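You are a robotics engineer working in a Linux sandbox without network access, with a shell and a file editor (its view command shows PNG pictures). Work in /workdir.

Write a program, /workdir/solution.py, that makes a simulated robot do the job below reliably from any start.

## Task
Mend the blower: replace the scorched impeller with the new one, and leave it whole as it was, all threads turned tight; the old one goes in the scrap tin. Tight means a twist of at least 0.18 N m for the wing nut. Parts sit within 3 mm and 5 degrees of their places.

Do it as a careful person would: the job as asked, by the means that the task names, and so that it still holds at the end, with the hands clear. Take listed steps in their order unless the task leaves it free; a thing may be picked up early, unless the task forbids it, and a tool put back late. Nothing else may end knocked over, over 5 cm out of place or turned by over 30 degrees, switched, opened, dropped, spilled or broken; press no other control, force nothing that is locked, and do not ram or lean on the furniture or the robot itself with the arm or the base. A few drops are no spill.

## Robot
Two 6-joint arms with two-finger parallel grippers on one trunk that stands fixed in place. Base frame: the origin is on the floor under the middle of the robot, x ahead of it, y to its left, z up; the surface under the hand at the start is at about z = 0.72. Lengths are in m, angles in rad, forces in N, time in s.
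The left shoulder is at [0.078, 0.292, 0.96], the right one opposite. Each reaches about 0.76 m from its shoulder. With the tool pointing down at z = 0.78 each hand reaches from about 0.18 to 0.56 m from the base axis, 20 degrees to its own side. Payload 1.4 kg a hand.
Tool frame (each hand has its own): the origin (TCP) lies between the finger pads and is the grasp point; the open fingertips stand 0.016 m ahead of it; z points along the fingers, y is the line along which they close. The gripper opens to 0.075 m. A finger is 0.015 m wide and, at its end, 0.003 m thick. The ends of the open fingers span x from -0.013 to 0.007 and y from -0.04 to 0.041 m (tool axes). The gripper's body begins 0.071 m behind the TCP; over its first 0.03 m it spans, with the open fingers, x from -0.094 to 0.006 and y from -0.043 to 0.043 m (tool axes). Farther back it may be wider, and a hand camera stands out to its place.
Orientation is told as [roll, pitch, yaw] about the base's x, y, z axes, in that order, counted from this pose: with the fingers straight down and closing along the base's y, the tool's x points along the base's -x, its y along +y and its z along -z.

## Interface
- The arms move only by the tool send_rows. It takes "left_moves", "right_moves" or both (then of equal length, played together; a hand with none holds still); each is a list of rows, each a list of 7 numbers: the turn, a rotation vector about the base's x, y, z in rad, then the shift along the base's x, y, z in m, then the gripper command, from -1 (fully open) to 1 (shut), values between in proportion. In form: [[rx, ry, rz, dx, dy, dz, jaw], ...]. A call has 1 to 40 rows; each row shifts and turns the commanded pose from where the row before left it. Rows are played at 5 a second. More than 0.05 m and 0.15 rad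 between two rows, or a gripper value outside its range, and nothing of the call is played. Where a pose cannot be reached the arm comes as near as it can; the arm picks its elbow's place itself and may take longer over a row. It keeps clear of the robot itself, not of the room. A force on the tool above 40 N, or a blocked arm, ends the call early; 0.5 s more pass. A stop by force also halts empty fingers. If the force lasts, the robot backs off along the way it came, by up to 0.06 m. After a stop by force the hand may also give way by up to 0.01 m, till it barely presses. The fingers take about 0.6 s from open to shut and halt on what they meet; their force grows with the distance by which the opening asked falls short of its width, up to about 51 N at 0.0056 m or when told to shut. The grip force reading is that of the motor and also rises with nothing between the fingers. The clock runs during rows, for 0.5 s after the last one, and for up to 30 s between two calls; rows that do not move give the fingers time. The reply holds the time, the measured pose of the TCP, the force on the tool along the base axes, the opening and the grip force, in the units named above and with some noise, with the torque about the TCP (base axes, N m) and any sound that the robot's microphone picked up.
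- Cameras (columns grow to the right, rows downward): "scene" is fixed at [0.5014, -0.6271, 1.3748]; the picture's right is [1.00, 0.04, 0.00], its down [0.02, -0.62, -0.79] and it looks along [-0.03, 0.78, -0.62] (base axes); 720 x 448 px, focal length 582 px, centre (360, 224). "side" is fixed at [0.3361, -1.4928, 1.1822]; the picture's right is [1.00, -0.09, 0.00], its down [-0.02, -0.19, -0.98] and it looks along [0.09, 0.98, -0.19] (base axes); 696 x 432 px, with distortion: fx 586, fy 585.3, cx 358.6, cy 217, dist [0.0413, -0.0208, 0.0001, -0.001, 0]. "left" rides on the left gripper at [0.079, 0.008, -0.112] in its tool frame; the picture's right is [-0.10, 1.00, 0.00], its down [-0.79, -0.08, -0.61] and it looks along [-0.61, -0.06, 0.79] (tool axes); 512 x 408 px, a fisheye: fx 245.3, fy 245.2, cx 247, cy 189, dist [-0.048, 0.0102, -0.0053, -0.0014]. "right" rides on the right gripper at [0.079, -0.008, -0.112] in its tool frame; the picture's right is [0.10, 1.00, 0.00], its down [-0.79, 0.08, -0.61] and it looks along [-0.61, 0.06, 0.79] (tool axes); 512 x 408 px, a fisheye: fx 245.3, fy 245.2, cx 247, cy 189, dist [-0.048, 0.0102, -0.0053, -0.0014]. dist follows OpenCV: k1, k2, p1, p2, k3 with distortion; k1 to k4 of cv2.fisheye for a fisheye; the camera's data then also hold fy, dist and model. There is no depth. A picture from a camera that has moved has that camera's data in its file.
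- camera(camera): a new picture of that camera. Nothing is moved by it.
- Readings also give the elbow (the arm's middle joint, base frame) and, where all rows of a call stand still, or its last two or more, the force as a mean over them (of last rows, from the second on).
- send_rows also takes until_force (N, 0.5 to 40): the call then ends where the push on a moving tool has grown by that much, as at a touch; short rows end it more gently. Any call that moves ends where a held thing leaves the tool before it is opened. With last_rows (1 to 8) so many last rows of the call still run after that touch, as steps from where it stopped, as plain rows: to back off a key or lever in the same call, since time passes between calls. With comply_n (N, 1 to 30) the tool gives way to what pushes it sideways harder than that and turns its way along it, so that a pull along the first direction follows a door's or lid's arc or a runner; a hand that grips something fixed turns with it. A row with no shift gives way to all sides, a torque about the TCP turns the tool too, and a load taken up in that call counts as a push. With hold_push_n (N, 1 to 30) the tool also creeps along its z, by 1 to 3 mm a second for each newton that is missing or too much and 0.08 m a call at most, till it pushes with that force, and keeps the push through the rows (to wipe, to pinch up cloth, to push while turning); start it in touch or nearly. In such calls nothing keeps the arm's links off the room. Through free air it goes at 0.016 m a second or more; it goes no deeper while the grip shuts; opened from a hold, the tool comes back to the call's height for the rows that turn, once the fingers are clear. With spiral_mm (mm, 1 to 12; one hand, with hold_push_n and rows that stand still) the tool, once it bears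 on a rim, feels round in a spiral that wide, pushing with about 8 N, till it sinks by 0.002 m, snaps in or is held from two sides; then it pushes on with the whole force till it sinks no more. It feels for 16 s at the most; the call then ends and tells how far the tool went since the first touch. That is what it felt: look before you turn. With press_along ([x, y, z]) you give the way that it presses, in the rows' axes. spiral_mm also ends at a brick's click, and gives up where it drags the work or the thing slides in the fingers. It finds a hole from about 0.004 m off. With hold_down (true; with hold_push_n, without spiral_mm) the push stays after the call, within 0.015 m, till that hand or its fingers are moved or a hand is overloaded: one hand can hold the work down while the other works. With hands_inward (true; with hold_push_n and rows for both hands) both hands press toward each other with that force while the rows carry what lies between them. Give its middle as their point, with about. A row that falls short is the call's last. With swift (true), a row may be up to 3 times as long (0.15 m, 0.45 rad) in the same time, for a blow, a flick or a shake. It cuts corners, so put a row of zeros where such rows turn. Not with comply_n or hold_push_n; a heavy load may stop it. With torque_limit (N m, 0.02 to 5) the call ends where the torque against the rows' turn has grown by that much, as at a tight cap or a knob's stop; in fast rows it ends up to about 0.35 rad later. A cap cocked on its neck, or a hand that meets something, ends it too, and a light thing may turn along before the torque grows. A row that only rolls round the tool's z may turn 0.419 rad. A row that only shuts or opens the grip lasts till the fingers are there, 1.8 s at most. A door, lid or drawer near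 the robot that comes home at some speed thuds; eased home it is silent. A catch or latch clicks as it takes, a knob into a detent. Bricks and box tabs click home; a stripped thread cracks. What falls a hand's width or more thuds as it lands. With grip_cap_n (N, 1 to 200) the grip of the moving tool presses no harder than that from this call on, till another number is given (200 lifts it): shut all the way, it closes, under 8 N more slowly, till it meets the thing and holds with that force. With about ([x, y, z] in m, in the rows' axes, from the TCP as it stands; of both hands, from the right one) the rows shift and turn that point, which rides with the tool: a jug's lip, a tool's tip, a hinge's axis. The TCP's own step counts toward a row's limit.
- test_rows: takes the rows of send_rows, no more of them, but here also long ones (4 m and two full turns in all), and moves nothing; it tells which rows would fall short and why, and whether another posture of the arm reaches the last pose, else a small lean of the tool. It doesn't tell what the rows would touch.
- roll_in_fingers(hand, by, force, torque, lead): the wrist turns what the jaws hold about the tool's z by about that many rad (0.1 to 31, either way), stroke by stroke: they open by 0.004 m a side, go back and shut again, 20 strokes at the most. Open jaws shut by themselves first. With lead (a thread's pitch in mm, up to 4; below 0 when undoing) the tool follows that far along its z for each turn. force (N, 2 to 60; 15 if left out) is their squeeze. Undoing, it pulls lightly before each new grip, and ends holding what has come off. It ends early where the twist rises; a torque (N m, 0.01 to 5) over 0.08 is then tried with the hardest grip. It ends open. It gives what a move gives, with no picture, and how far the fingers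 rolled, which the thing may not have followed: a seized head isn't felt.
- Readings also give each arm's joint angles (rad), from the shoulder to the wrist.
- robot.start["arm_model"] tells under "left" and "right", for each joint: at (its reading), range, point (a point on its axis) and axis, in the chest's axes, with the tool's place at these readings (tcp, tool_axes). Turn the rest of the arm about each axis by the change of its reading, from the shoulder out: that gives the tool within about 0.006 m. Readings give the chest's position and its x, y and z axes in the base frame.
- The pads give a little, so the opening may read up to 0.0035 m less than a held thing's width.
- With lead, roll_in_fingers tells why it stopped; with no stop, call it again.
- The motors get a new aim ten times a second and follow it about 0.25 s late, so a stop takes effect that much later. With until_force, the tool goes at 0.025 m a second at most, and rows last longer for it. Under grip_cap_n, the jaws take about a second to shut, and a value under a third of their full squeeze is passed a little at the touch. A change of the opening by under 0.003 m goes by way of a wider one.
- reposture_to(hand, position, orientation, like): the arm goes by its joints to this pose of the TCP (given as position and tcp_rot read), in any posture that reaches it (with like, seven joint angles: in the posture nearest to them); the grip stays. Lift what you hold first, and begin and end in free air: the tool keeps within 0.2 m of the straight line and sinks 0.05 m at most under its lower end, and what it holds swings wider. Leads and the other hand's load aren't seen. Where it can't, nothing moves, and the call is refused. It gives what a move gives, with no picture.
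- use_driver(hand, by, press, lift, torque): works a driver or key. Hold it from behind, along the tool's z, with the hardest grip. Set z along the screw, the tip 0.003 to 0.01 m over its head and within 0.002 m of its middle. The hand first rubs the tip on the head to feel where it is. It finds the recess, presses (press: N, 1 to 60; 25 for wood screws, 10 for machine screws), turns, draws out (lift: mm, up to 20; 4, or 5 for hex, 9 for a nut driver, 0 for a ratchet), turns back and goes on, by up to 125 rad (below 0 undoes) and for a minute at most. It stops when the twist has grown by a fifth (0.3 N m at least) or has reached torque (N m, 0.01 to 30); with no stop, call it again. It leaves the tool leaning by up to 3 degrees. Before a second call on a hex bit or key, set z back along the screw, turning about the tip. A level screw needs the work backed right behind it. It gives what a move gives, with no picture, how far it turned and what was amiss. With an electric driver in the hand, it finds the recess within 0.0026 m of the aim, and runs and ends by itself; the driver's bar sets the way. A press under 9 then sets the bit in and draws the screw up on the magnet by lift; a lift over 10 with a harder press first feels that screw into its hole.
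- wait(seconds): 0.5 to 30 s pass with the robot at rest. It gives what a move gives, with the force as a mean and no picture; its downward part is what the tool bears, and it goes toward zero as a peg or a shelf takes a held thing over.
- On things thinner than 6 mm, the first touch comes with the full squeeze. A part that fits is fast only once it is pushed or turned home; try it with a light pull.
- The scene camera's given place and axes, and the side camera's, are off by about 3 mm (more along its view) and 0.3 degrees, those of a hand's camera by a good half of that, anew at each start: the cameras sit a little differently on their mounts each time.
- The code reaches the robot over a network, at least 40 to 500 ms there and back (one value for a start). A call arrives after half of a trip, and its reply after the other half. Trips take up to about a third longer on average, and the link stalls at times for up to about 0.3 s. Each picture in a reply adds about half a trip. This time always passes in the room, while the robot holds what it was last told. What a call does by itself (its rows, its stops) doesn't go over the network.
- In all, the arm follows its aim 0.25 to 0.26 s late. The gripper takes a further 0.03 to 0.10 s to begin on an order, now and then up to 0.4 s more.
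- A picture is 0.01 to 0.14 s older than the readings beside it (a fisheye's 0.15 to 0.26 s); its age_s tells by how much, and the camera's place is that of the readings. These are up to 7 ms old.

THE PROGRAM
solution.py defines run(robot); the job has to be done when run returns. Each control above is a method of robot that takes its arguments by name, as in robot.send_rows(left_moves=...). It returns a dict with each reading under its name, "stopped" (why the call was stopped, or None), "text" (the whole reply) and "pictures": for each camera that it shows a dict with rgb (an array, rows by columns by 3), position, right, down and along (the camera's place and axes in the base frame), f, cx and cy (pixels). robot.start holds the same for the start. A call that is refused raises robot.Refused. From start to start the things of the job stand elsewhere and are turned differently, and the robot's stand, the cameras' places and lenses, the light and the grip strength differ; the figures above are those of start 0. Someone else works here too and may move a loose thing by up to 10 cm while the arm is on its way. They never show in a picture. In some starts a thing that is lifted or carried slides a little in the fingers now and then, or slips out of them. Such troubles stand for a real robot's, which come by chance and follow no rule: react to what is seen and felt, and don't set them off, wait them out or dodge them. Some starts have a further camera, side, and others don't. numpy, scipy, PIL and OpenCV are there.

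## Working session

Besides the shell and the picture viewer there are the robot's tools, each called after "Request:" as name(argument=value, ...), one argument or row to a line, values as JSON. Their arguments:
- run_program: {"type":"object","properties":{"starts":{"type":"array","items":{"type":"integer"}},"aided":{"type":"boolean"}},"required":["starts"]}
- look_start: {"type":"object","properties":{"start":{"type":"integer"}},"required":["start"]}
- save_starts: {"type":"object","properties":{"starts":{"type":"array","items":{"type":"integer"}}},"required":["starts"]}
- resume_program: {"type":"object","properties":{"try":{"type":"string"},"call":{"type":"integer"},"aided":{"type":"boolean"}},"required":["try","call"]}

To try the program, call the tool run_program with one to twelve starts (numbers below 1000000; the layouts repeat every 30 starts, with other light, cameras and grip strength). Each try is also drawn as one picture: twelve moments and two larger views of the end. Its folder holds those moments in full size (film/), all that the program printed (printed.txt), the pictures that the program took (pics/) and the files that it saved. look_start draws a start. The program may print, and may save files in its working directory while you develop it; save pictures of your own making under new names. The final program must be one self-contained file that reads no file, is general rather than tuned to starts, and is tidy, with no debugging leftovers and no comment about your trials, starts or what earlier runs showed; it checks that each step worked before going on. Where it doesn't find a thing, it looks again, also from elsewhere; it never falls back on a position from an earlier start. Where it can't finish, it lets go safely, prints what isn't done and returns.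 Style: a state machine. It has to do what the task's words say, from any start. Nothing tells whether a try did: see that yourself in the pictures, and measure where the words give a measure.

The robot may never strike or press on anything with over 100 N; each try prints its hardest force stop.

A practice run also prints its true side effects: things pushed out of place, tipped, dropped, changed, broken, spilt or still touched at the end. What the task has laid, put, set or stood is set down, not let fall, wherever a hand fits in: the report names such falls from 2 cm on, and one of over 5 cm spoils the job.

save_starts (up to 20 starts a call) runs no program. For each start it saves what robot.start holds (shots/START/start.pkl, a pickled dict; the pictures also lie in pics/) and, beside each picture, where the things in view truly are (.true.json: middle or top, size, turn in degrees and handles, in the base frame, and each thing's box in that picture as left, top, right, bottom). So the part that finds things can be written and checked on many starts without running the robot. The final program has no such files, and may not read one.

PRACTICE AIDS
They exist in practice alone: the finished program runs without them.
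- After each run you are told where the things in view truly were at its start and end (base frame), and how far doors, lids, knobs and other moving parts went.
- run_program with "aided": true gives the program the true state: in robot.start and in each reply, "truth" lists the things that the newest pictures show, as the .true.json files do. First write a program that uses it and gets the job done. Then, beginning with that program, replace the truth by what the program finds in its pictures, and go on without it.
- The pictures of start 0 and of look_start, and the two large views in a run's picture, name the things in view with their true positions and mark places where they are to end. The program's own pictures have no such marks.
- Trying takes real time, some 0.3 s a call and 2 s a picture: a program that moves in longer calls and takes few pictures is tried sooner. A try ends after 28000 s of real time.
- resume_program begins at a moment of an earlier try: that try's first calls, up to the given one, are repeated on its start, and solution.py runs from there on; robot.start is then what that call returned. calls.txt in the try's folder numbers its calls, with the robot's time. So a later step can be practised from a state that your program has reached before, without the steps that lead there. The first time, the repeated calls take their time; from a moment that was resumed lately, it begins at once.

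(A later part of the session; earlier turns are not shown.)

```bash
cd /workdir; cat src/c_arm.py src/h_job.py
```

```text
# ---------------------------------------------------------------- an arm's kinematics and their errors

JOINTS = [0, 1, 3, 4, 5, 6]


class Chain:
    """The six moving joints of one arm, as its motors see them."""

    def __init__(self, start, hand):
        model = start['arm_model'][hand]
        chest = frame(np.array(start['chest axes']).T, start['chest position'])
        self.zero = np.array(model['at'])[JOINTS]
        self.limits = np.array(model['range'])[JOINTS].T
        self.points = carry(chest, model['point'])[JOINTS]
        axes = np.array(model['axis'])[JOINTS] @ chest[:3, :3].T
        self.axes = axes / np.linalg.norm(axes, axis=1, keepdims=True)
        self.tool = frame(orthonormal(chest[:3, :3] @ np.array(model['tool_axes']).T), carry(chest, model['tcp']))

    def links(self, q):
        """The tool's pose, and each joint's axis and a point on it."""
        R, p, axes, points = np.eye(3), np.zeros(3), [], []
        for axis, point, angle in zip(self.axes, self.points, q - self.zero):
            axes.append(R @ axis)
            points.append(R @ point + p)
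            R = R @ rot(axis * angle)
            p = points[-1] - R @ point
        return frame(R, p) @ self.tool, np.array(axes), np.array(points)

    def pose(self, q):
        return self.links(q)[0]

    def jacobian(self, q):
        T, axes, points = self.links(q)
        return T, np.vstack([axes.T, cross(axes, T[:3, 3] - points).T])

    def solve(self, goal, q):
        """Joint angles for a pose, from a seed; None if there are none nearby."""
        for _ in range(30):
            T, J = self.jacobian(q)
            miss = np.r_[rotvec(goal[:3, :3] @ T[:3, :3].T), goal[:3, 3] - T[:3, 3]]
            if abs(miss).max() < 1e-5:
                return q
            step = np.linalg.solve(J.T @ J + 1e-6 * np.eye(6), J.T @ miss)
            q = q + step * min(1, 0.4 / abs(step).max())
        return None

    def loads(self, q):
        """Rough gravity torques at the joints."""
        T, axes, points = self.links(q)
        centres = np.array([points[1:3].mean(0), points[2:4].mean(0), points[3:5].mean(0), points[5],
                            carry(T, [-0.035, 0, -0.1])])
        weights = -9.8 * np.array([1.2, 1.0, 0.45, 0.4, 0.9]) * (np.arange(5) + 2 > np.arange(6)[:, None])
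        levers = np.einsum('jm,jmk->jk', weights, centres[None] - points[:, None])
        return (cross(levers, UP) * axes).sum(1)


class Calibration:
    """A Kalman filter for where an arm truly is, fed by its camera's views of the blower.

    Its state: joint offsets, sag under load, play (which fades as the arm moves on), the
    camera's seat on the hand, and the blower's pose.
    """

    OFFSET, SAG, PLAY, SEAT, BLOWER = (slice(6 * i, 6 * i + 6) for i in range(5))
    PLAY_SPREAD = np.array([2, 2, 2, 4, 5, 5]) / 1000

    def __init__(self, chain, mount):
        self.chain, self.mount = chain, mount
        self.state = np.zeros(30)
        self.spread = np.diag(np.r_[[0.025] * 6, 0, 0.002, 0.003, 0.012, 0.02, 0.02, self.PLAY_SPREAD,
                                    [0.003] * 3, 0.0012, 0.0012, 0.002, np.zeros(6)] ** 2)
        self.origin, self.seen_from = np.eye(4), chain.zero

    def place_blower(self, pose, distance, angle):
        self.origin = pose
        self.state[self.BLOWER] = self.spread[self.BLOWER] = self.spread[:, self.BLOWER] = 0
        self.spread[self.BLOWER, self.BLOWER] = np.diag(np.r_[1e-4, 1e-4, angle, distance, distance, 1e-3] ** 2)

    @property
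    def blower(self):
        return self.origin @ exp6(self.state[self.BLOWER])

    @property
    def seat(self):
        return self.mount @ exp6(self.state[self.SEAT])

    def kept(self, q):
        return np.exp(-abs(q - self.seen_from).max() / 0.6)

    def bend(self, q):
        """True joint angles less those read."""
        x = self.state
        return x[self.OFFSET] + x[self.SAG] * self.chain.loads(q) + x[self.PLAY] * self.kept(q)

    def move_to(self, q):
        kept = 0.9 * self.kept(q)
        self.state[self.PLAY] *= kept
        self.spread[self.PLAY] *= kept
        self.spread[:, self.PLAY] *= kept
        self.spread[self.PLAY, self.PLAY] += np.diag((1 - kept ** 2) * self.PLAY_SPREAD ** 2)
        self.spread[self.BLOWER, self.BLOWER] += np.diag([0, 0, 5e-4, 5e-5, 5e-5, 0]) ** 2
        self.seen_from = q

    def tool(self, state):
        """The tool in the blower's axes."""
        q = self.seen_from
        true = q + state[self.OFFSET] + state[self.SAG] * self.chain.loads(q) + state[self.PLAY]
        return inv(self.origin @ exp6(state[self.BLOWER])) @ self.chain.pose(true)

    def view(self, state):
        """The blower in the camera's axes."""
        return inv(self.tool(state) @ self.mount @ exp6(state[self.SEAT]))

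    def observe(self, fitter, reach):
        """Fits the blower's edges and, if enough of them fit, takes the result in."""
        expected = self.view(self.state)
        J = np.array([log6(inv(expected) @ self.view(self.state + d)) for d in np.eye(30) * 1e-5]).T / 1e-5
        spread = J @ self.spread @ J.T + np.eye(6) * 1e-8
        T, information, good, seen = fitter.fit(expected, spread, reach)
        if good < max(30, 0.33 * seen):
            return False
        weight = np.linalg.inv(spread)
        gain = self.spread @ J.T @ weight
        for _ in range(3):
            self.state = self.state + gain @ log6(inv(self.view(self.state)) @ T)
        self.spread = self.spread - gain @ (spread - np.linalg.inv(information + weight)) @ gain.T
        return True

    def feel(self, point, height):
        """Takes in that a point of the tool touches the blower at this height."""
        now, *moved = [carry(self.tool(self.state + d), point)[2] for d in np.eye(31, 30, -1) * 1e-5]
        slope = (np.array(moved) - now) / 1e-5
        gain = self.spread @ slope / (slope @ self.spread @ slope + 0.0003 ** 2)
        self.state = self.state + gain * (height - now)
        self.spread = self.spread - np.outer(gain, slope @ self.spread)


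# ---------------------------------------------------------------- moving an arm

class Trouble(Exception):
    """A step did not work."""


class Slip(Trouble):
    """The fingers have lost their hold."""


class Link:
    """The robot, with its newest readings."""

    def __init__(self, robot):
        self.robot, self.readings = robot, robot.start
        self.gains = colour_gains(np.float32(robot.start['pictures']['left']['rgb']))
        self.heard = ''

    def call(self, name, **arguments):
        try:
            reply = getattr(self.robot, name)(**arguments)
        except self.robot.Refused as refusal:
            raise Trouble(f'the robot refused: {refusal}') from None
        if 'left_position' in reply:
            self.readings = reply
        self.heard += str(reply.get('heard', ''))
        return reply

    def picture(self, camera):
        return Picture(self.call('camera', camera=camera)['pictures'][camera], self.gains)


def jaw_for(width):
    return float(np.clip(1 - 2 * width / 0.075, -1, 1))


def easing(steps):
    """Shares of a way of so many full steps, slowing down toward its end."""
    shares = np.cumsum([1.0] * max(1, int(np.ceil(steps - 0.6))) + [0.45, 0.15])
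    return shares / shares[-1]


class Friction:
    """A Kalman filter for how far the joints trail their commands, fed by free moves.

    Its state: the error of the command that is kept track of (a turn and a shift), each
    joint's steady lag, and its drag, which counts along the way that it has last moved.
    """

    ERROR = np.array([3, 3, 3, 1, 1, 1]) / 1000
    NOISE = np.array([3, 4, 6, 5, 4, 4]) / 1000

    def __init__(self):
        self.state = np.r_[np.zeros(6), 0, -4, -3, 0, 0, 0, 3.5, 12.5, 7, 5.5, 5.5, 6] / 1000
        self.spread = np.diag(np.r_[np.zeros(6), [0.002] * 12] ** 2)

    def unsettle(self, amount):
        self.spread[:6, :6] += np.diag((amount * self.ERROR) ** 2)

    @staticmethod
    def shares(loads):
        """The shoulder's drag grows with its load."""
        return np.array([1, 0.4 + 0.06 * loads[1], 1, 1, 1, 1])

    def lag_and_drag(self, loads):
        return self.state[6:12], np.maximum(self.state[12:], 0.001) * self.shares(loads)

    def learn(self, trailing, jacobian, loads, way, moved):
        """Takes in how far the joints that have moved trail; returns the tracked command's error."""
        self.spread += np.diag(np.r_[0.3 * self.ERROR, [0.0003] * 6, [0.00015] * 6] ** 2)
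        H = np.hstack([np.linalg.inv(jacobian), np.eye(6), np.diag(way * self.shares(loads))])[moved]
        spread = H @ self.spread @ H.T + np.diag(self.NOISE[moved] ** 2)
        gain, most = self.spread @ H.T @ np.linalg.inv(spread), 2.5 * np.sqrt(np.diag(spread))
        state = self.state + gain @ np.clip(trailing[moved] - H @ self.state, -most, most)
        self.state, self.spread = np.r_[np.zeros(6), state[6:]], self.spread - gain @ H @ self.spread
        return state[:6]


class Arm:
    """Moves one arm through true poses, adding to each command what friction takes away."""

    def __init__(self, link, hand):
        self.link, self.hand = link, hand
        start = link.robot.start
        self.chain = Chain(start, hand)
        self.base = self.chain.points[0] * [1, 1, 0]
        self.calibration = Calibration(self.chain, inv(self.read_pose()) @ Picture(start['pictures'][hand]).pose)
        self.friction, self.jaw = Friction(), jaw_for(self.read('width'))
        self.start_over(2)

    def start_over(self, doubt):
        """Takes the robot's command to be where the arm is, as it is after a stop."""
        self.command, self.commanded, self.goal = self.read_pose(), self.joints(), self.pose()
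        self.way = np.zeros(6)
        self.friction.unsettle(doubt)

    def read(self, name):
        return self.link.readings[f'{self.hand}_{name}']

    def read_pose(self):
        roll, pitch, yaw = self.read('tcp_rot')
        return frame(rot(UP * yaw) @ rot([0, pitch, 0]) @ rot([roll, 0, 0]) @ TOOL_DOWN, self.read('position'))

    def joints(self):
        coarse = np.array(self.read('joint angles'))[JOINTS]
        fine = self.chain.solve(self.read_pose(), coarse)
        return coarse if fine is None else fine

    def pose(self):
        q = self.joints()
        return self.chain.pose(q + self.calibration.bend(q))

    def miss(self):
        return self.pose()[:3, 3] - self.goal[:3, 3]

    def bearing(self, point):
        return np.arctan2(point[1] - self.base[1], point[0] - self.base[0])

    def roll(self, pose):
        return wrap(tool_yaw(pose) - self.bearing(pose[:3, 3]))

    def posture(self, pose):
        """True joint angles for a pose, with the elbow up; None if there are none."""
        side = self.chain.axes[0, 2]
        seed = [side * self.bearing(pose[:3, 3]), 0.3, 1.3, 1.4, np.pi / 2, -side * self.roll(pose)]
        return self.chain.solve(pose, np.array(seed))

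    def readings_at(self, true):
        """The joint readings that go with true angles; None if the joints cannot go there."""
        if true is None:
            return None
        q = true - self.calibration.bend(true - self.calibration.bend(true))
        low, high = self.chain.limits
        return q if (q > low + 0.015).all() and (q < high - 0.015).all() and q[2] > 0.36 else None

    def reaches(self, pose, margin=0.006):
        farther = shift(*towards(self.bearing(pose[:3, 3])) * margin) @ pose
        return self.readings_at(self.posture(farther)) is not None and abs(self.roll(pose)) < 1.8

    def nearest(self, pose, margin=0.003):
        """The pose, moved straight toward or away from the shoulder till it is in reach."""
        way = towards(self.bearing(pose[:3, 3])) * (-1 if apart(pose, shift(*self.base)) > 0.28 else 1)
        poses = (shift(*way * length) @ pose for length in 0.25 * np.linspace(0, 1, 16) ** 2)
        return next((pose for pose in poses if self.reaches(pose, margin)), pose)

    def look(self):
        """A picture whose pose is the camera's true one, as far as that is known."""
        picture = self.link.picture(self.hand)
        self.calibration.move_to(self.joints())
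        picture.hide_gripper(self.calibration.seat, self.read('width'))
        picture.pose = self.camera()
        return picture

    def camera(self):
        return self.pose() @ self.calibration.seat

    def aim_at(self, pose):
        q = self.readings_at(self.posture(pose))
        if q is None:
            raise Trouble(f'a pose is out of the {self.hand} arm\'s reach')
        return q

    def follow(self, steps, learn=False, **options):
        """Plays poses; a number among them is a jaw opening, taken up while the tool stands still."""
        aims = [self.aim_at(step) if np.ndim(step) else None for step in steps]
        rows, resting, travel = [], self.joints(), np.zeros(6)
        for step, q in zip(steps, aims):
            if q is None:
                self.jaw = jaw_for(step)
                rows.append([0.0] * 6 + [self.jaw])
                continue
            lag, drag = self.friction.lag_and_drag(self.chain.loads(q))
            moves = abs(q - resting) > 0.0007
            self.way = np.where(moves, np.sign(q - resting), self.way)
            travel, resting = travel + abs(q - resting) * moves, np.where(moves, q, resting)
            slack = np.clip(self.commanded - resting - lag, -drag, drag)
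            self.commanded = resting + lag + np.where(travel > 0, self.way * drag, slack)
            rows += self.rows_to(self.chain.pose(self.commanded), options.get('swift'))
            self.goal = step
        stopped = self.send(rows, **options)
        if learn and travel.max() > 0.02:
            self.learn(travel > 0.02)
        return stopped

    def send(self, rows, **options):
        """Sends rows; returns whether the torque limit, if there is one, has ended them."""
        for i in range(0, len(rows), 40):
            reply = self.link.call('send_rows', **{f'{self.hand}_moves': rows[i:i + 40]}, **options)
            fault = reply['stopped'] or next((key for key in reply if 'out of reach' in key), None)
            if fault:
                self.start_over(8 if 'reach' in fault else 3)
                if 'torque_limit' in options and 'torque' in fault:
                    return True
                raise (Slip if 'left the tool' in fault else Trouble)(f'the {self.hand} arm was stopped: {fault}')
        return False

    def rows_to(self, command, swift=False):
        """Rows from the last command to this one, rounded as the robot rounds them."""
        spin, way = rotvec(command[:3, :3] @ self.command[:3, :3].T), command[:3, 3] - self.command[:3, 3]
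        parts = int(max(norm(way) / 0.049, norm(spin) / 0.148) / (3 if swift else 1)) + 1
        row = np.round(np.r_[spin, way] / parts, 4)
        self.command = frame(rot(row[:3] * parts) @ self.command[:3, :3], self.command[:3, 3] + row[3:] * parts)
        return [row.tolist() + [self.jaw]] * parts

    def learn(self, moved):
        q = self.joints()
        jacobian = self.chain.jacobian(q)[1]
        error = self.friction.learn(self.commanded - q, jacobian, self.chain.loads(q), self.way, moved)
        self.command = frame(rot(-error[:3]) @ self.command[:3, :3], self.command[:3, 3] - error[3:])
        self.commanded = self.commanded - np.linalg.solve(jacobian, error)

    def shut(self):
        """Closes the fingers; returns their opening."""
        with suppress(Slip):
            self.follow([0.0], grip_cap_n=45)
        return self.read('width')

    def glide(self, start, goal, step):
        """Poses on a straight line, turning the way that the joints allow."""
        begin, end = self.posture(start), self.posture(goal)
        if begin is None or end is None:
            raise Trouble(f'a pose is out of the {self.hand} arm\'s reach')
        way = goal[:3, 3] - start[:3, 3]
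        turn = max(abs(end - begin)[3:].max(), norm(rotvec(goal[:3, :3] @ start[:3, :3].T)))
        poses = [frame(self.chain.pose(begin + s * (end - begin))[:3, :3], start[:3, 3] + s * way)
                 for s in easing(max(norm(way) / step, turn / 0.13))]
        return [self.nearest(pose, 0) for pose in poses[:-1]] + [goal]

    def go(self, *goals, step=0.035, learn=True, **options):
        """Straight moves through the goals, which may include jaw openings."""
        steps, here = [], self.pose()
        for goal in goals:
            if np.ndim(goal):
                steps, here = steps + self.glide(here, goal, step), goal
            else:
                steps.append(goal)
        self.follow(steps + [here], learn, **options)

    def travel(self, goal, height):
        """Goes to a goal; unless that is close by, with the fingertips at this height or more on the way."""
        here, way = self.pose(), []
        if apart(here, goal) > 0.03 or abs(self.roll(here) - self.roll(goal)) > 0.5:
            rises = [(pose, height - carry(pose, TIP)[2]) for pose in (here, goal)]
            way = [self.nearest(above(pose, rise)) for pose, rise in rises if rise > 0.003]
        self.go(*way, goal)

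    def stretch(self, pose):
        """How far the arm is stretched out, from 0 to 1; the more, the softer it is and the coarser its steps."""
        return ramp(apart(pose, shift(*self.base)), 0.4, 0.51)

    def settle(self, goal):
        """Small corrections in free air, till the tool is as near to the goal as friction allows."""
        q, self.goal, within = self.aim_at(goal), goal, 0.0013 + 0.0008 * self.stretch(goal)
        levers = np.maximum(np.linalg.norm(self.chain.jacobian(q)[1][3:], axis=0), 0.1)
        (lag, drag), spent = self.friction.lag_and_drag(self.chain.loads(q)), 0.0
        for _ in range(7):
            miss = norm(self.miss())
            if miss < within or spent > 0.016:
                break
            short, spent = q - self.joints(), spent + min(miss, 0.005)
            moves, way = abs(short) * levers > 0.3 * within, np.sign(short)
            onward = self.commanded + short * min(1, 0.005 / miss) + way * 0.0005
            back = q + lag + way * drag * 0.7
            self.commanded = np.where(moves, np.where(way == self.way, onward, back), self.commanded)
            self.way = np.where(moves, way, self.way)
            self.send(self.rows_to(self.chain.pose(self.commanded)) + [[0.0] * 6 + [self.jaw]])

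    def descend(self, goal, depth=0.008):
        """Feels down to a goal and past it; returns how far above it the tool met something, or None."""
        height = level = self.pose()[2, 3] - goal[2, 3]
        track, lag, stall = [(level, height)], 0.0, 0.0055 + 0.003 * self.stretch(goal)
        while height > -depth:
            level -= 0.003 if lag > 0.002 else np.clip(level + 0.003, 0.004, 0.012)
            self.go(above(goal, level), step=0.006, learn=False)
            height = self.pose()[2, 3] - goal[2, 3]
            lag = height - level
            if lag > 0.015 or (lag > 0.004 and any(asked - level > stall and got - height < 0.002 for asked, got in track)):
                return height
            track.append((level, height))
        return None


# ---------------------------------------------------------------- the job

class Job:
    """The state machine; each state is a method that returns the next one, and trouble leads to `recover`."""

    TRIES = 7

    def __init__(self, robot):
        self.link = Link(robot)
        self.arm = Arm(self.link, 'left')
        self.eyes = eyes = Eyes(self.arm)
        self.hand = Hand(self.arm, eyes)
        self.spanner = Spanner(self.arm, eyes, self.hand)
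        stack = [eyes.cover, eyes.guard, *eyes.nuts]
        self.steps = ([(part, 'on the table') for part in stack[::-1]] + [(eyes.old, 'in the tin')]
                      + [(part, 'on the blower') for part in [eyes.new] + stack])
        self.state, self.failures, self.prepared = self.make_room, 0, False

    def run(self):
        while self.state:
            self.advance()

    def advance(self):
        try:
            self.state = self.state()
        except Trouble as trouble:
            print(f'Trouble: {trouble}.')
            self.failures += 1
            self.state = self.recover if self.failures < self.TRIES else self.give_up

    def make_room(self):
        idle = Arm(self.link, 'right')
        idle.go(hand_at(idle.base + [0.16, 0, TABLE + 0.245], 0, 0))
        return self.calibrate

    def calibrate(self):
        self.eyes.find_blower()
        self.hand.feel_cover()
        return self.survey

    def survey(self):
        self.eyes.survey()
        self.failures, self.prepared = 0, True
        return self.take

    def take(self):
        part, place = self.steps[0]
        if part not in self.eyes.nuts:
            self.hand.pick(part)
        elif part.state == 'loose':
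            self.hand.pick(part, [self.spanner.stroke_for(part)[1]])
        elif place == 'on the table':
            self.spanner.undo(part)
        return self.deliver

    def deliver(self):
        part, place = self.steps[0]
        if place == 'on the table':
            self.hand.set_down(part)
        elif place == 'in the tin':
            self.hand.scrap(part)
        elif part in self.eyes.nuts:
            if part.state == 'held':
                self.spanner.start(part)
            self.spanner.tighten(part)
        else:
            self.hand.fit(part)
        return self.check

    def check(self):
        (part, place), eyes = self.steps[0], self.eyes
        if place == 'on the table':
            eyes.find(part)
        elif place == 'in the tin':
            eyes.find(part)
            if not eyes.in_tin(part):
                raise Trouble(f'the {part.name} lies beside the tin')
        elif part not in eyes.nuts:
            if not eyes.in_place(part):
                raise Trouble(f'the {part.name} does not sit in its place')
            part.state, part.pose = 'fitted', part.home
        return self.step_done

    def step_done(self):
        self.steps, self.failures = self.steps[1:], 0
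        return self.take if self.steps else self.finish

    def recover(self):
        """Gets the hand clear; a part that has failed twice in one grip is set down, to be gripped anew."""
        eyes, hand, part = self.eyes, self.hand, self.eyes.held()
        if part in eyes.nuts and self.spanner.stays_on(part):
            part = None
        if part and not hand.holds():
            part.state, part.pose = 'loose', levelled(eyes.where(part))
        elif part:
            hand.rise(0.03)
            if self.failures % 2 == 0:
                hand.set_down(part)
            return self.look_again
        hand.withdraw()
        return self.look_again if self.prepared else self.calibrate

    def look_again(self):
        (part, place), eyes = self.steps[0], self.eyes
        if not sum(eyes.see_blower(picture) for picture in eyes.views_of(eyes.blower)):
            eyes.find_blower()
            eyes.survey()
        if place == 'in the tin':
            eyes.seek(eyes.tin)
        if part.state == 'loose':
            eyes.seek(part)
        if place == 'in the tin' and eyes.in_tin(part):
            return self.step_done
        return self.deliver if part.state == 'held' else self.take

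    def give_up(self):
        part = self.eyes.held()
        for put in (self.hand.set_down, self.hand.set_down_here):
            if part and part.state == 'held' and self.hand.holds():
                with suppress(Trouble):
                    put(part)
        with suppress(Trouble):
            self.hand.withdraw()
        for part, place in self.steps:
            print(f'Not done: the {part.name} is not {place}.')
        return self.finish

    def finish(self):
        with suppress(Trouble):
            self.arm.travel(hand_at(self.arm.base + [0.22, 0, TABLE + 0.27], 0, 0), TRAVEL + 0.03)


def run(robot):
    Job(robot).run()
```

```bash
cd /workdir; cat src/f_eyes.py; cat dev/t17.py; ls runs/023_start52 runs/023_start52/looks | head -50
```

```text
# ---------------------------------------------------------------- keeping track of the things

class Eyes:
    """Finds and follows the things with the working hand's camera."""

    def __init__(self, arm):
        self.arm, self.calibration = arm, arm.calibration
        self.blower, self.tin, self.table = make_blower(), make_tin(), None
        self.nuts, self.guard, self.cover = [make_nut(1), make_nut(-1)], make_guard(), make_cover()
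        self.old = make_impeller('scorched impeller', 'brown', 'any', None)
        self.new = make_impeller('new impeller', 'orange', 'orange', 0.018)
        self.new.state, self.new.pose = 'loose', None
        self.parts = [self.cover, self.guard, *self.nuts, self.old, self.new]
        self.aside, self.shunned = -0.17, []

    def held(self):
        return next((part for part in self.parts if part.state == 'held'), None)

    def where(self, thing):
        """A thing's pose in the base frame."""
        if thing.state == 'fitted':
            return self.blower.pose @ thing.pose
        return self.arm.camera() @ thing.pose if thing.state == 'held' else thing.pose

    def set_height(self, part, height):
        """Moves a part along the line of sight to the height at which it was felt."""
        pose, camera = self.where(part), self.arm.camera()
        ray = (pose - camera)[:3, 3]
        pose = shift(*ray * (height - pose[2, 3]) / ray[2]) @ pose
        part.pose = inv(camera) @ pose if part.state == 'held' else pose

    def look(self):
        """A picture; a part in the hand is measured in it and then masked."""
        picture, part = self.arm.look(), self.held()
        if part and part not in self.nuts:
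            self.follow(picture, part)
        for shape in part.shapes if part else ():
            picture.hide(carry(part.pose, shape.corners))
        return picture

    def follow(self, picture, part):
        """Measures a part in the hand, where it may have sunk and turned."""
        spread = doubt(0.01 if part.may_tilt else 0.003, 0.04, 0.0006, 0.003)
        across = inv(self.calibration.seat @ part.pose)[:3, 1]
        spread[3:, 3:] += np.outer(across, across) * 0.0015 ** 2
        fitter, weight = EdgeFit(picture, part.shapes), np.linalg.inv(spread)
        fit = fitter.refine(part.pose, part.pose, weight)
        if fit.good < 0.6 * fit.seen:
            slides = product(np.linspace(0, 0.012, 4), np.linspace(-0.14, 0.14, 5))
            slid = max((fitter.refine(part.pose @ flat(0, 0, -drop, yaw), part.pose, weight) for drop, yaw in slides),
                       key=lambda fit: fit.good)
            fit = slid if slid.good > 1.15 * fit.good else fit
        if fit.good > max(20, 0.3 * fit.seen):
            part.pose = fit.pose

    def see_blower(self, picture=None, reach=30):
        """Corrects the arm's calibration by a view of the blower; returns whether it was seen."""
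        picture = picture or self.look()
        shapes = self.blower.shapes + [Placed(part.pose, shape, mute=part is not self.cover)
                                       for part in self.parts if part.state == 'fitted' for shape in part.shapes]
        seen = self.calibration.observe(EdgeFit(picture, shapes), reach)
        picture.pose, self.blower.pose = self.arm.camera(), self.calibration.blower
        return seen

    def hover(self, point, height, roll=0.0, lean=0.2):
        pose = hand_at([*point[:2], TABLE + height], self.arm.bearing(point) + roll, lean)
        return self.arm.nearest(shift(*-0.02 * towards(self.arm.bearing(point))) @ pose)

    def travel(self, goal):
        """Goes as near to a goal as the arm reaches, over the things on the table and round the leaflet."""
        part, table, goal = self.held(), self.table, self.arm.nearest(goal)
        height, here = TRAVEL + (part.grip.height if part else 0), self.arm.pose()
        if table and apart(here, goal) > 0.15:
            way = here[:3, 3] + np.linspace(0.25, 0.75, 5)[:, None] * (goal - here)[:3, 3]
            room = table.headroom(way)
            if room.min() < 0.13:
                point = way[room.argmin()] - (0.15 - room.min()) * towards(heading(table.leaflet.pose) + np.pi / 2)
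                turn = self.arm.bearing(point) - self.arm.bearing(goal[:3, 3])
                via = turned(frame(goal[:3, :3], [*point[:2], height + 0.016]), point, turn)
                self.arm.travel(self.arm.nearest(via), height)
        self.arm.travel(goal, height)

    def views_of(self, thing):
        """Pictures of the place where a thing is taken to be, from those sides where the hand has room."""
        for roll in (0, -0.9, 0.9):
            pose = self.hover(thing.pose[:3, 3], 0.15, roll)
            if self.table.leaflet.distance(self.table.leaflet.pose, carry(pose, HAND)).min() > 0.02:
                self.travel(pose)
                yield self.look()

    def sweep(self):
        """Pictures of the whole table from above, from other places than the last time."""
        pictures = []
        for bearing in np.radians([-25, -45, -5, 15, 40, 65]) + self.aside:
            point = self.arm.base + 0.25 * towards(bearing) + (TABLE + 0.275) * UP
            self.arm.travel(hand_at(point, bearing, 0.28 - 0.12 * bearing), point[2] - 0.01)
            pictures.append(self.look())
            if self.blower.pose is not None and abs(self.arm.bearing(self.blower.pose[:3, 3]) - bearing) < 0.6:
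                self.see_blower(pictures[-1])
        self.aside = 0 if self.aside else -0.17
        return pictures

    def confirm(self, picture, thing, pose):
        """A thing's pose by its edges, from a rough one, and the share of them that bears it out."""
        spread = doubt(0.08 if thing.may_tilt else 0.003, 0.1, 0.005, 0.004)
        starts = [pose]
        if thing is self.tin:
            spread, starts = doubt(0.01, 0.1, 0.01, 0.001), [pose, pose @ flat(0, 0, 0, np.pi / 2)]
        fitter = EdgeFit(picture, thing.shapes)
        fits = [fitter.fit(inv(picture.pose) @ start, spread, 10, 0.05) for start in starts]
        return max(((fit.good / fit.seen * (fit.good > 15), picture.pose @ fit.pose) for fit in fits), key=first)

    def sightings(self, picture, thing, middle, reach):
        """Poses of a thing near a middle that its colour and its edges bear out, as (score, pose)."""
        found, alone = [], thing in self.nuts and reach > 0.03
        for score, pose in search(picture, thing, middle, reach, alone):
            if thing in self.nuts:
                others = [other for other in self.parts if other is not thing and other.state == 'loose']
                if score > 0.42 + 0.12 * alone and all(other.distance(other.pose, pose[:3, 3]) > 0.004 for other in others):
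                    found.append((score, pose))
            elif score > 0.4:
                borne, pose = self.confirm(picture, thing, pose)
                if borne > 0.33:
                    found.append((score * borne, pose))
        return sorted(found, key=first, reverse=True)

    def candidates(self, pictures, thing, middles=None):
        """Where the thing may stand, near the middles or else anywhere on the table, the likeliest first."""
        farthest = 0.88 if thing is self.tin else 0.7
        if middles is None:
            middles = [middle for middle in level_grid([0.45, 0.2, TABLE], 0.44, 0.22).reshape(-1, 3)
                       if middle[0] > 0.1 and norm((middle - self.arm.base)[:2]) < farthest]
        found = []
        for picture, middle in product(pictures, middles):
            if picture.from_above(level_grid(middle, 0.1, 0.05))[1].any():
                found += self.sightings(picture, thing, np.array(middle), 0.12)
        poses = [pose for _, pose in sorted(found, key=first, reverse=True) if apart(pose, shift(*self.arm.base)) < farthest]
        return [pose for i, pose in enumerate(poses) if all(apart(pose, other) > 0.05 for other in poses[:i])]

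    def find_blower(self):
        """Finds the blower and calibrates the arm by views of it from several sides."""
        before, self.blower.pose = self.blower.pose, None
        for pose in self.candidates(self.sweep(), self.blower)[:3]:
            pose = pose if before is None else self.blower.same_way(pose, before)
            self.calibration.place_blower(flat(*pose[:2, 3], TABLE, heading(pose)), 0.015, 0.1)
            seen = 0
            for view in ((0.2, 0, 0.1), (0.16, 0, 0.3), (0.13, -1.3, 0.2), (0.13, 1.3, 0.2), (0.12, 0, 0)):
                self.arm.travel(self.hover(self.calibration.blower[:3, 3], *view), TABLE + (0.12 if seen else 0.26))
                seen += self.see_blower(reach=60 if seen < 2 else 30)
                if not seen:
                    break
            if seen >= 3:
                return
        self.blower.pose = before
        raise Trouble('the blower was not found')

    def find(self, thing):
        """Measures a thing from where the hand is; returns how far it is from where it was taken to be."""
        before, picture = self.where(thing), self.look()
        if thing.state == 'fitted':
            self.see_blower(picture)
            return apart(self.where(thing), before)
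        middle = [*before[:2, 3], TABLE] if thing is self.tin else before[:3, 3]
        if thing not in self.nuts:
            borne, pose = self.confirm(picture, thing, before)
            if borne > 0.62:
                return self.note(thing, pose)
        for reach in (0.012 if thing in self.nuts else 0.02, 0.13):
            for _, pose in self.sightings(picture, thing, np.array(middle), reach):
                return self.note(thing, pose)
        raise Trouble(f'the {thing.name} is not where it was')

    def note(self, thing, pose):
        """Keeps a loose thing's new pose; returns how far it has moved."""
        moved, thing.pose = apart(thing.pose, pose), thing.same_way(pose, thing.pose)
        if moved > 0.025:
            for part in self.parts:
                part.spot = None
        return moved

    def seek(self, thing):
        """Looks for a loose thing about its last place, on the blower too, and then all over the table."""
        middles = [[*thing.pose[:2, 3], TABLE]]
        if thing is not self.tin and apart(thing.pose, self.blower.pose) < 0.2:
            middles.append(carry(self.blower.pose, (thing.home[2, 3] + 0.003) * UP))
        found = self.candidates(list(self.views_of(thing)), thing, middles) or self.candidates(self.sweep(), thing)
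        if not found:
            raise Trouble(f'the {thing.name} was not found')
        self.note(thing, found[0])

    def in_tin(self, part):
        return part.state == 'loose' and self.tin.distance(self.tin.pose, part.pose[:3, 3] * [1, 1, 0] + TABLE * UP) < 0.001

    def in_place(self, part):
        """Whether a part that has just been let go is seen level in its place on the blower."""
        home = self.blower.pose @ part.home
        self.find(part)
        self.set_height(part, home[2, 3])
        return apart(part.pose, home) < 0.004 and slant(part.pose) < 0.07

    def survey(self):
        """Maps the table, finds the tin and the new impeller, and chooses a place for each part that comes off."""
        pictures = self.sweep()
        for roll in (-1.3, 1.3):
            self.arm.travel(self.hover(self.blower.pose[:3, 3], 0.24, roll, 0.1), TABLE + 0.24)
            pictures.append(self.look())
            self.see_blower(pictures[-1])
        self.table = Table(pictures, self.blower)
        for thing in (self.tin, self.new):
            if thing.pose is None:
                thing.pose = next(iter(self.candidates(pictures, thing)), None)
            if thing.pose is None:
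                raise Trouble(f'the {thing.name} was not found')
        for part in self.parts:
            part.spot = None
        for part in (self.cover, self.guard, *self.nuts):
            if part.state == 'fitted':
                self.spot_for(part)

    def spot_for(self, part):
        """The place on the table that is kept for a part."""
        if part.spot is None:
            others = [other for other in self.parts if other is not part]
            taken = [(other, other.pose) for other in [*others, self.tin, self.blower] if other.state == 'loose']
            taken += [(other, other.spot) for other in others if other.spot is not None]
            part.spot = self.table.spot_for(part, self.arm.base, taken + self.shunned)
        return part.spot
from ov import *
d='../runs/'+sys.argv[1];ims=[]
for n in sys.argv[2:]:
    p,L=lookpic(f'{d}/looks/{n}.pkl');im=np.clip(p.rgb*(.6+.4*p.mask[...,None]),0,255).astype(np.uint8).copy()
    for name,st,T in L['parts']:
        if st=='loose' and T is not None:
            a=p.pixels(carry(inv(p.pose),T[:3,3]));cv2.drawMarker(im,tuple(int(v) for v in a),(0,255,0),0,8)
    cv2.putText(im,n,(4,16),0,.6,(255,255,0),2);ims.append(im)
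sheet(ims,min(3,len(ims)),'/tmp/o.png')
runs/023_start52:
calls.txt
ck
film
film.png
looks
out.txt
pics
printed.txt
sends.pkl
solution.py

runs/023_start52/looks:
107.pkl
11.pkl
117.pkl
119.pkl
121.pkl
124.pkl
126.pkl
128.pkl
13.pkl
136.pkl
142.pkl
148.pkl
15.pkl
150.pkl
152.pkl
163.pkl
17.pkl
173.pkl
183.pkl
19.pkl
193.pkl
203.pkl
21.pkl
213.pkl
223.pkl
225.pkl
227.pkl
23.pkl
230.pkl
232.pkl
234.pkl
244.pkl
254.pkl
26.pkl
264.pkl
274.pkl
28.pkl
```

```bash
cd /workdir; cat src/b_vision.py
```

```text
# ---------------------------------------------------------------- pictures

WOOD = np.array([190, 152, 105], np.float32)
FINGER = np.array([[6, 0, 17], [6, 3, 17], [-3, 0, 17], [-14, 0, 2], [6, 7, -8],
                   [6, 27, -55], [6, 28, -72], [-53, 0, -50], [6, 0, -72]]) / 1000


def disc(radius):
    return cv2.getStructuringElement(cv2.MORPH_ELLIPSE, (2 * radius + 1,) * 2)


def sample(image, pixels):
    """Image values at pixels (any shape, last axis column and row); zero outside."""
    at = np.asarray(pixels, np.float32)
    grid = at.reshape(len(at), -1, 2)
    values = cv2.remap(image, grid[..., 0], grid[..., 1], cv2.INTER_LINEAR)
    return values.reshape(at.shape[:-1] + image.shape[2:])


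def ramp(values, low, high):
    return np.clip((values - low) / (high - low), 0, 1)


def hues(rgb):
    """Red over green and green over blue, as logarithms; shade leaves them much the same."""
    logs = np.log(rgb + 2)
    return logs[..., 0] - logs[..., 1], logs[..., 1] - logs[..., 2]


def colour_gains(rgb):
    """Gains that give the table top, the commonest warm colour, its usual look."""
    red, yellow = hues(cv2.blur(rgb, (5, 5)))
    lit = rgb[..., 0] > 60
    wood = lit & (red + yellow > 0.35) & (red + yellow < 1.1) & (yellow > 0.22) & (red < 0.55)
    if wood.mean() < 0.03:
        return np.ones(3, np.float32)
    for _ in range(4):
        wood = lit & (np.hypot(red - np.median(red[wood]), yellow - np.median(yellow[wood])) < 0.09)
    return WOOD / np.median(rgb[wood], 0)


def share(rgb, colour):
    """How much each pixel has of a named colour, from 0 to 1."""
    (red, yellow), light = hues(rgb), rgb.mean(-1)
    warmth = red + yellow
    return {
        'wood': lambda: ramp(warmth, 0.36, 0.46) * ramp(red, 0.42, 0.34) * ramp(light, 40, 60),
        'grey': lambda: ramp(warmth, 0.54, 0.26) * ramp(warmth, -0.15, 0),
        'blue': lambda: ramp(warmth, -0.02, -0.2),
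        'blue or black': lambda: ramp(warmth, 0.4, 0.25) * np.maximum(ramp(warmth, 0, -0.15), ramp(light, 100, 75)),
        'orange': lambda: ramp(red, 0.35, 0.5) * ramp(yellow - 0.6 * red, 0, 0.1) * ramp(rgb[..., 0], 55, 80),
        'red': lambda: ramp(red, 0.6, 0.8) * ramp(yellow - 0.6 * red, 0, -0.1),
        'brown': lambda: ramp(warmth, 0.2, 0.35) * ramp(red, 0.85, 0.7) * ramp(rgb[..., 0], 115, 85),
    }[colour]()


def contrast(rgb, colour):
    """An image that rises outward across the outline of a thing of that colour."""
    red, green, blue, light = rgb[..., 0], rgb[..., 1], rgb[..., 2], rgb.mean(2)
    return {
        'dark': lambda: light,
        'light': lambda: -light,
        'blue': lambda: red - blue,
        'grey': lambda: abs(red - blue - 0.12 * light),
        'orange': lambda: 1.5 * green - red,
        'any': lambda: rgb,
    }[colour]()


class Picture:
    """A picture of a hand's fisheye camera; `mask` marks the pixels that show the room."""

    def __init__(self, data, gains=1):
        axes = np.array([data['right'], data['down'], data['along']], float).T
        self.pose = frame(orthonormal(axes), data['position'])
        self.focal = np.array([data['f'], data.get('fy', data['f'])])
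        self.centre = np.array([data['cx'], data['cy']]) - 0.5
        self.k = np.array(data['dist'], float)
        self.rgb = np.asarray(data['rgb'], np.float32)[..., :3] * gains
        v, u = np.indices(self.rgb.shape[:2])
        self.mask = np.float32(np.hypot(u - self.centre[0], v - self.centre[1]) < 245)
        self.mask[:3] = self.mask[-3:] = self.mask[:, :3] = self.mask[:, -3:] = 0

    def pixels(self, points):
        """Where points, given in the camera's axes, show."""
        r = np.hypot(points[..., 0], points[..., 1]) + 1e-12
        t = np.minimum(np.arctan2(r, points[..., 2]), 1.4)
        k, s = self.k, t * t
        scale = t * (1 + s * (k[0] + s * (k[1] + s * (k[2] + s * k[3])))) / r
        return points[..., :2] * scale[..., None] * self.focal + self.centre

    def from_above(self, grid):
        """The colours at a grid of points in the base frame, and which of them are in view."""
        at = self.pixels(carry(inv(self.pose), grid))
        return sample(self.rgb, at), sample(self.mask, at) > 0.99

    def hide(self, corners):
        """Masks a convex body, given by points in the camera's axes."""
        corners = corners[::max(1, len(corners) // 16)]
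        between = np.vstack([(s * corners[:, None] + (1 - s) * corners).reshape(-1, 3) for s in (0.25, 0.5)])
        outline = cv2.convexHull(np.round(self.pixels(between)).astype(np.int32))
        cv2.fillConvexPoly(self.mask, outline, 0)
        cv2.polylines(self.mask, [outline], True, 0, 5)

    def hide_gripper(self, mount, width):
        for side in (-1, 1):
            finger = carry(inv(mount), FINGER * [1, side, 1] + [0, side * width / 2, 0])
            self.hide(finger[:5])
            self.hide(finger[3:])
        rail = self.pixels(carry(inv(mount), [[0.006, y, -0.061] for y in np.linspace(-0.08, 0.08, 17)]))
        body = np.vstack([rail, [[rail[-1, 0], 999], [rail[0, 0], 999]]])
        cv2.fillPoly(self.mask, [np.round(body).astype(np.int32)], 0)


# ---------------------------------------------------------------- shapes

class Box:
    """An upright box about the z axis; a shape without a colour only hides others."""

    solid = True

    def __init__(self, low, high, half_x, half_y, colour=None):
        self.middle, self.half = UP * (low + high) / 2, np.array([half_x, half_y, (high - low) / 2])
        self.colour = colour
        self.corners = self.middle + np.array(list(product((-1, 1), repeat=3))) * self.half

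    def outline(self, eye):
        """Points on the silhouette, with its direction there and the way out of the shape."""
        eye, axes, pieces = eye - self.middle, np.eye(3), [np.zeros((3, 0, 3))]
        for a, b, c in ((0, 1, 2), (1, 2, 0), (2, 0, 1)):
            count = int(round(self.half[a] / 0.0015))
            along = ((np.arange(count) + 0.5) / max(count, 1) * 2 - 1)[:, None] * self.half[a] * axes[a]
            for sb, sc in product((-1, 1), repeat=2):
                if count > 2 and (sb * eye[b] > self.half[b]) != (sc * eye[c] > self.half[c]):
                    out = sb * axes[b] + sc * axes[c]
                    pieces.append(np.broadcast_arrays(self.middle + out * self.half + along, axes[a], out))
        return [np.vstack(part) for part in zip(*pieces)]

    def hides(self, eye, points, grow):
        ray, eye = np.where(abs(points - eye) < 1e-9, 1e-9, points - eye), eye - self.middle
        a, b = (-self.half - grow - eye) / ray, (self.half + grow - eye) / ray
        enter, leave = np.minimum(a, b).max(1), np.maximum(a, b).min(1)
        return (enter < leave) & (enter < 1) & (leave > 0)


def circle(radius, spacing=0.003):
    angles = np.linspace(0, 2 * np.pi, max(16, int(2 * np.pi * radius / spacing)), endpoint=False)
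    return np.c_[np.cos(angles), np.sin(angles), 0 * angles]


class Drum:
    """An upright cylinder, used like Box."""

    solid = True

    def __init__(self, low, high, radius, colour=None):
        self.low, self.high, self.radius, self.colour = low, high, radius, colour
        self.corners = np.vstack([circle(0) * radius + z * UP for z in (low, high)])

    def outline(self, eye):
        out = circle(self.radius)
        near = (out @ eye > self.radius)[:, None]
        pieces = [[out * self.radius + np.where(near, self.low, self.high) * UP,
                   cross(UP, out), out + np.where(near, -1, 1) * UP]]
        distance = norm(eye[:2])
        heights = np.arange(self.low + 0.0015, self.high, 0.003)[:, None]
        for side in (-1, 1) if distance > self.radius else ():
            out = towards(np.arctan2(eye[1], eye[0]) + side * np.arccos(self.radius / distance))
            pieces.append(np.broadcast_arrays(out * self.radius + heights * UP, UP, out))
        return [np.vstack(part) for part in zip(*pieces)]

    def hides(self, eye, points, grow):
        ray = points - eye
        a = (ray[:, :2] ** 2).sum(1) + 1e-12
        b = ray[:, :2] @ eye[:2]
        square = b * b - a * (eye[:2] @ eye[:2] - (self.radius + grow) ** 2)
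        root = np.sqrt(np.maximum(square, 0))
        rise = np.where(abs(ray[:, 2]) < 1e-9, 1e-9, ray[:, 2])
        low, high = (self.low - eye[2]) / rise, (self.high + grow - eye[2]) / rise
        enter = np.maximum((-b - root) / a, np.minimum(low, high))
        leave = np.minimum((-b + root) / a, np.maximum(low, high))
        return (square > 0) & (enter < leave) & (enter < 1) & (leave > 0)


class Rim:
    """A level circle that bounds a top face; a negative radius makes it the edge of a hole."""

    solid = False

    def __init__(self, z, radius, colour):
        self.z, self.radius, self.colour = z, radius, colour
        self.corners = circle(0) * radius + z * UP

    def outline(self, eye):
        out = circle(abs(self.radius))
        return out * self.radius + self.z * UP, cross(UP, out), out

    def hides(self, eye, points, grow):
        return np.zeros(len(points), bool)


class Placed:
    """A shape moved to a pose; a mute one only hides others."""

    def __init__(self, pose, shape, mute=False):
        self.pose, self.back, self.shape, self.solid = pose, inv(pose), shape, shape.solid
        self.colour, self.corners = None if mute else shape.colour, carry(pose, shape.corners)

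    def outline(self, eye):
        points, along, out = self.shape.outline(carry(self.back, eye))
        return carry(self.pose, points), along @ self.back[:3, :3], out @ self.back[:3, :3]

    def hides(self, eye, points, grow):
        return self.shape.hides(carry(self.back, eye), carry(self.back, points), grow)


def around(count, radius, *shapes):
    """Copies of the shapes at even angles about the z axis, the first on the x axis."""
    return [Placed(flat(0, 0, 0, 2 * np.pi * k / count) @ shift(radius, 0, 0), shape)
            for k in range(count) for shape in shapes]


# ---------------------------------------------------------------- finding shapes in pictures

def level_grid(middle, reach, cell):
    """A square of points about a middle; rows run along x and columns along y."""
    steps = np.arange(-round(reach / cell), round(reach / cell) + 1) * cell
    return np.asarray(middle) + np.stack(np.broadcast_arrays(steps[:, None], steps, 0.0), -1)


def shadow(bodies, ray, cell, size):
    """The bodies' shadow, cast along a ray on the plane z = 0, in a square of cells about the origin."""
    image = np.zeros((4 * size, 4 * size), np.uint8)
    for corners in bodies:
        cast = (corners - corners[:, 2:] * ray / ray[2])[:, 1::-1]
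        cv2.fillConvexPoly(image, cv2.convexHull(np.round(4 * cast / cell + 2 * size - 0.5).astype(np.int32)), 255)
    return cv2.resize(image, (size, size), interpolation=cv2.INTER_AREA).astype(np.float32) / 255


def matches(picture, bodies, colour, middle, reach, cell, poses, alone=False):
    """Places within reach of a middle where the bodies' outline holds the colour and its border does not.

    The bodies are tried in each of the poses, which count from the middle; `alone` asks for bare table all round.
    Returns (score, pose) pairs, the best first; a perfect match scores 1.
    """
    ray = middle - picture.pose[:3, 3]
    posed = [[carry(pose, corners) for corners in bodies] for pose in poses]
    every = np.vstack(posed[0])
    extent = (np.linalg.norm(every[:, :2], axis=1) + abs(every[:, 2] * norm(ray[:2]) / ray[2])).max()
    border = max(2, int(0.2 * extent / cell))
    half = int(extent / cell) + border + 2
    grid = level_grid(middle, reach + half * cell, cell)
    rgb, seen = picture.from_above(grid)
    shares, seen = np.float32(share(rgb, colour) * seen), np.float32(seen)
    scores = []
    for shapes in posed:
        inside = shadow(shapes, ray, cell, 2 * half + 1)
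        outside = cv2.dilate(inside, disc(border + 1)) - cv2.dilate(inside, disc(1))
        means = [cv2.matchTemplate(shares, kernel, cv2.TM_CCORR)
                 / np.maximum(cv2.matchTemplate(seen, kernel, cv2.TM_CCORR), least * kernel.sum())
                 for kernel, least in ((inside, 0.75), (outside, 0.3))]
        scores.append(means[0] - means[1])
    best, which, found = np.max(scores, 0), np.argmax(scores, 0), []
    if alone:
        ring = np.float32(disc(half) - np.pad(disc(half - border), border))
        best *= ramp(cv2.matchTemplate(np.float32(share(rgb, 'wood') * seen), ring / ring.sum(), cv2.TM_CCORR), 0.5, 0.9)
    for _ in range(3):
        row, column = np.unravel_index(best.argmax(), best.shape)
        found.append((float(best[row, column]), shift(*grid[row + half, column + half]) @ poses[which[row, column]]))
        cv2.circle(best, (int(column), int(row)), max(3, half // 2), -1, -1)
    return found


class EdgeFit:
    """Fits the pose of a set of shapes, in the camera's axes, to their outlines in a picture."""

    def __init__(self, picture, shapes):
        self.picture, self.shapes = picture, shapes
        self.images = {colour: contrast(picture.rgb, colour) for colour in {s.colour for s in shapes} if colour}

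    def edges(self, T):
        """Points on the outlines, with their pixels, outward normals and colours."""
        eye = inv(T)[:3, 3]
        pieces = [(*s.outline(eye), s) for s in self.shapes if s.colour]
        owners = np.array([p[3] for p in pieces for _ in p[0]])
        colours, solid = np.array([s.colour for s in owners]), np.array([s.solid for s in owners])
        points, along, out = (np.vstack([p[i] for p in pieces]) for i in range(3))
        free = np.ones(len(points), bool)
        for shape in self.shapes:
            alike = solid & (colours == shape.colour)
            ends = points + (points - eye) * np.where(alike, 2, -0.02)[:, None]
            free &= (owners == shape) | ~shape.hides(eye, ends, 0.0015)
        at, ahead, beside = [self.picture.pixels(carry(T, points + d * 1e-4)) for d in (0, along, out)]
        normal = (ahead - at)[:, ::-1] * [1, -1]
        normal /= np.linalg.norm(normal, axis=1, keepdims=True) + 1e-12
        normal *= np.sign((normal * (beside - at)).sum(1, keepdims=True))
        return points[free], at[free], normal[free], colours[free]

    def slopes(self, T, points):
        at = self.picture.pixels(carry(T, points))
        moved = [self.picture.pixels(carry(T @ exp6(d), points)) for d in np.eye(6) * 1e-5]
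        return at, (np.stack(moved, -1) - at[..., None]) / 1e-5

    def search(self, image, at, normal, reach):
        """Offset and strength of the steepest rise along each normal."""
        steps = np.arange(-reach - 1.5, reach + 1.51, 0.5)
        line = at[:, None] + steps[None, :, None] * normal[:, None]
        side = (normal[:, ::-1] * [-1, 1])[:, None]
        values = sum(sample(image, line + k * side) for k in (-1, 0, 1)) / 3
        rise = values[:, 4:] - values[:, :-4]
        if rise.ndim == 3:
            rise = np.linalg.norm(rise, axis=2)
        best, rows = np.clip(rise.argmax(1), 1, rise.shape[1] - 2), np.arange(len(at))
        a, b, c = rise[rows, best - 1], rise[rows, best], rise[rows, best + 1]
        offset = steps[best + 2] + 0.25 * np.clip((a - c) / np.minimum(a - 2 * b + c, -1e-6), -2, 2)
        free = sample(self.picture.mask, at + offset[:, None] * normal) > 0.99
        return offset, b * (free & (b >= a) & (b >= c))

    def refine(self, T, expected, weight, reaches=(5, 3, 2, 2)):
        """Returns the pose, its information matrix, and how many edge points fit of those in view."""
        for reach in reaches:
            points, at, normal, colours = self.edges(T)
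            seen = sample(self.picture.mask, at) > 0.99 if len(at) else np.zeros(0, bool)
            if seen.sum() < 5:
                return Fit(T, np.zeros((6, 6)), 0, 1)
            points, at, normal, colours = points[seen], at[seen], normal[seen], colours[seen]
            offset, strength = np.zeros((2, len(at)))
            for colour in set(colours):
                own = colours == colour
                offset[own], strength[own] = self.search(self.images[colour], at[own], normal[own], reach)
            found, trust = at + offset[:, None] * normal, ramp(strength, 6, 26)
            for cut in (1.5 * reach, reach, 0.6 * reach):
                at, slope = self.slopes(T, points)
                miss, A = ((found - at) * normal).sum(1), np.einsum('ni,nij->nj', normal, slope)
                w = trust * np.clip(1 - (miss / cut) ** 2, 0, 1) ** 2
                information = A.T @ (A * w[:, None])
                pull = A.T @ (w * miss) - weight @ log6(inv(expected) @ T)
                T = T @ exp6(np.linalg.solve(information + weight, pull))
        return Fit(T, information, (trust * (abs(miss) < 0.8)).sum(), len(at))

    def guesses(self, T, weight, reach, turn):
        """Rough poses, from sliding, turning and zooming the outline over the picture."""
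        points, at, normal, colours = self.edges(T)
        rows, columns = self.picture.mask.shape
        inside = np.flatnonzero((abs(at - [columns / 2, rows / 2]) < [columns / 2, rows / 2]).all(1))
        if len(inside) < 6:
            return []
        some = inside[::max(1, len(inside) // 100)]
        points, at, normal, colours = points[some], at[some], normal[some].astype(np.float32), colours[some]
        fields, pad = {}, reach + 100
        for colour in set(colours):
            image = cv2.GaussianBlur(np.atleast_3d(self.images[colour]).mean(2), (0, 0), 1.5)
            slope = np.dstack([cv2.Sobel(image, -1, 1, 0), cv2.Sobel(image, -1, 0, 1)]) / 8
            slope *= self.picture.mask[..., None] / (np.linalg.norm(slope, axis=2, keepdims=True) + 4)
            fields[colour] = np.pad(slope, ((pad, pad), (pad, pad), (0, 0)))
        middle, found = at.mean(0), []
        for angle, zoom in product(np.arange(-turn, turn + 0.01, 0.025), np.linspace(0.94, 1.06, 5)):
            moved = (at - middle) @ (zoom * rot(UP * angle)[:2, :2]).T + middle
            votes = 0
            for (u, v), n, colour in zip(np.round(moved).astype(int) + pad, normal, colours):
                rise = fields[colour][v - reach:v + reach + 1:2, u - reach:u + reach + 1:2] @ n
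                votes = votes + (abs(rise) if colour == 'any' else np.maximum(rise, 0)) ** 3
            row, column = np.unravel_index(votes.argmax(), votes.shape)
            found.append((votes.max(), moved + [2 * column - reach, 2 * row - reach]))
        poses = []
        for _, moved in sorted(found, key=first, reverse=True)[:3]:
            X = T
            for _ in range(4):
                at, slope = self.slopes(X, points)
                A = slope.reshape(-1, 6)
                pull = A.T @ (moved - at).ravel() / len(at) - weight @ log6(inv(T) @ X)
                X = X @ exp6(np.linalg.solve(A.T @ A / len(at) + weight, pull))
            poses.append(X)
        return poses

    def fit(self, expected, spread, reach=30, turn=0.075):
        """The best fit about an expected pose whose covariance is `spread`."""
        weight = np.linalg.inv(spread)
        best = self.refine(expected, expected, weight)
        if reach and best.good < 0.75 * best.seen:
            tries = [self.refine(T, expected, weight) for T in self.guesses(expected, weight, reach, turn)]
            best = max([best] + tries, key=lambda fit: fit.good)
        return best


Fit = namedtuple('Fit', 'pose information good seen')
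```

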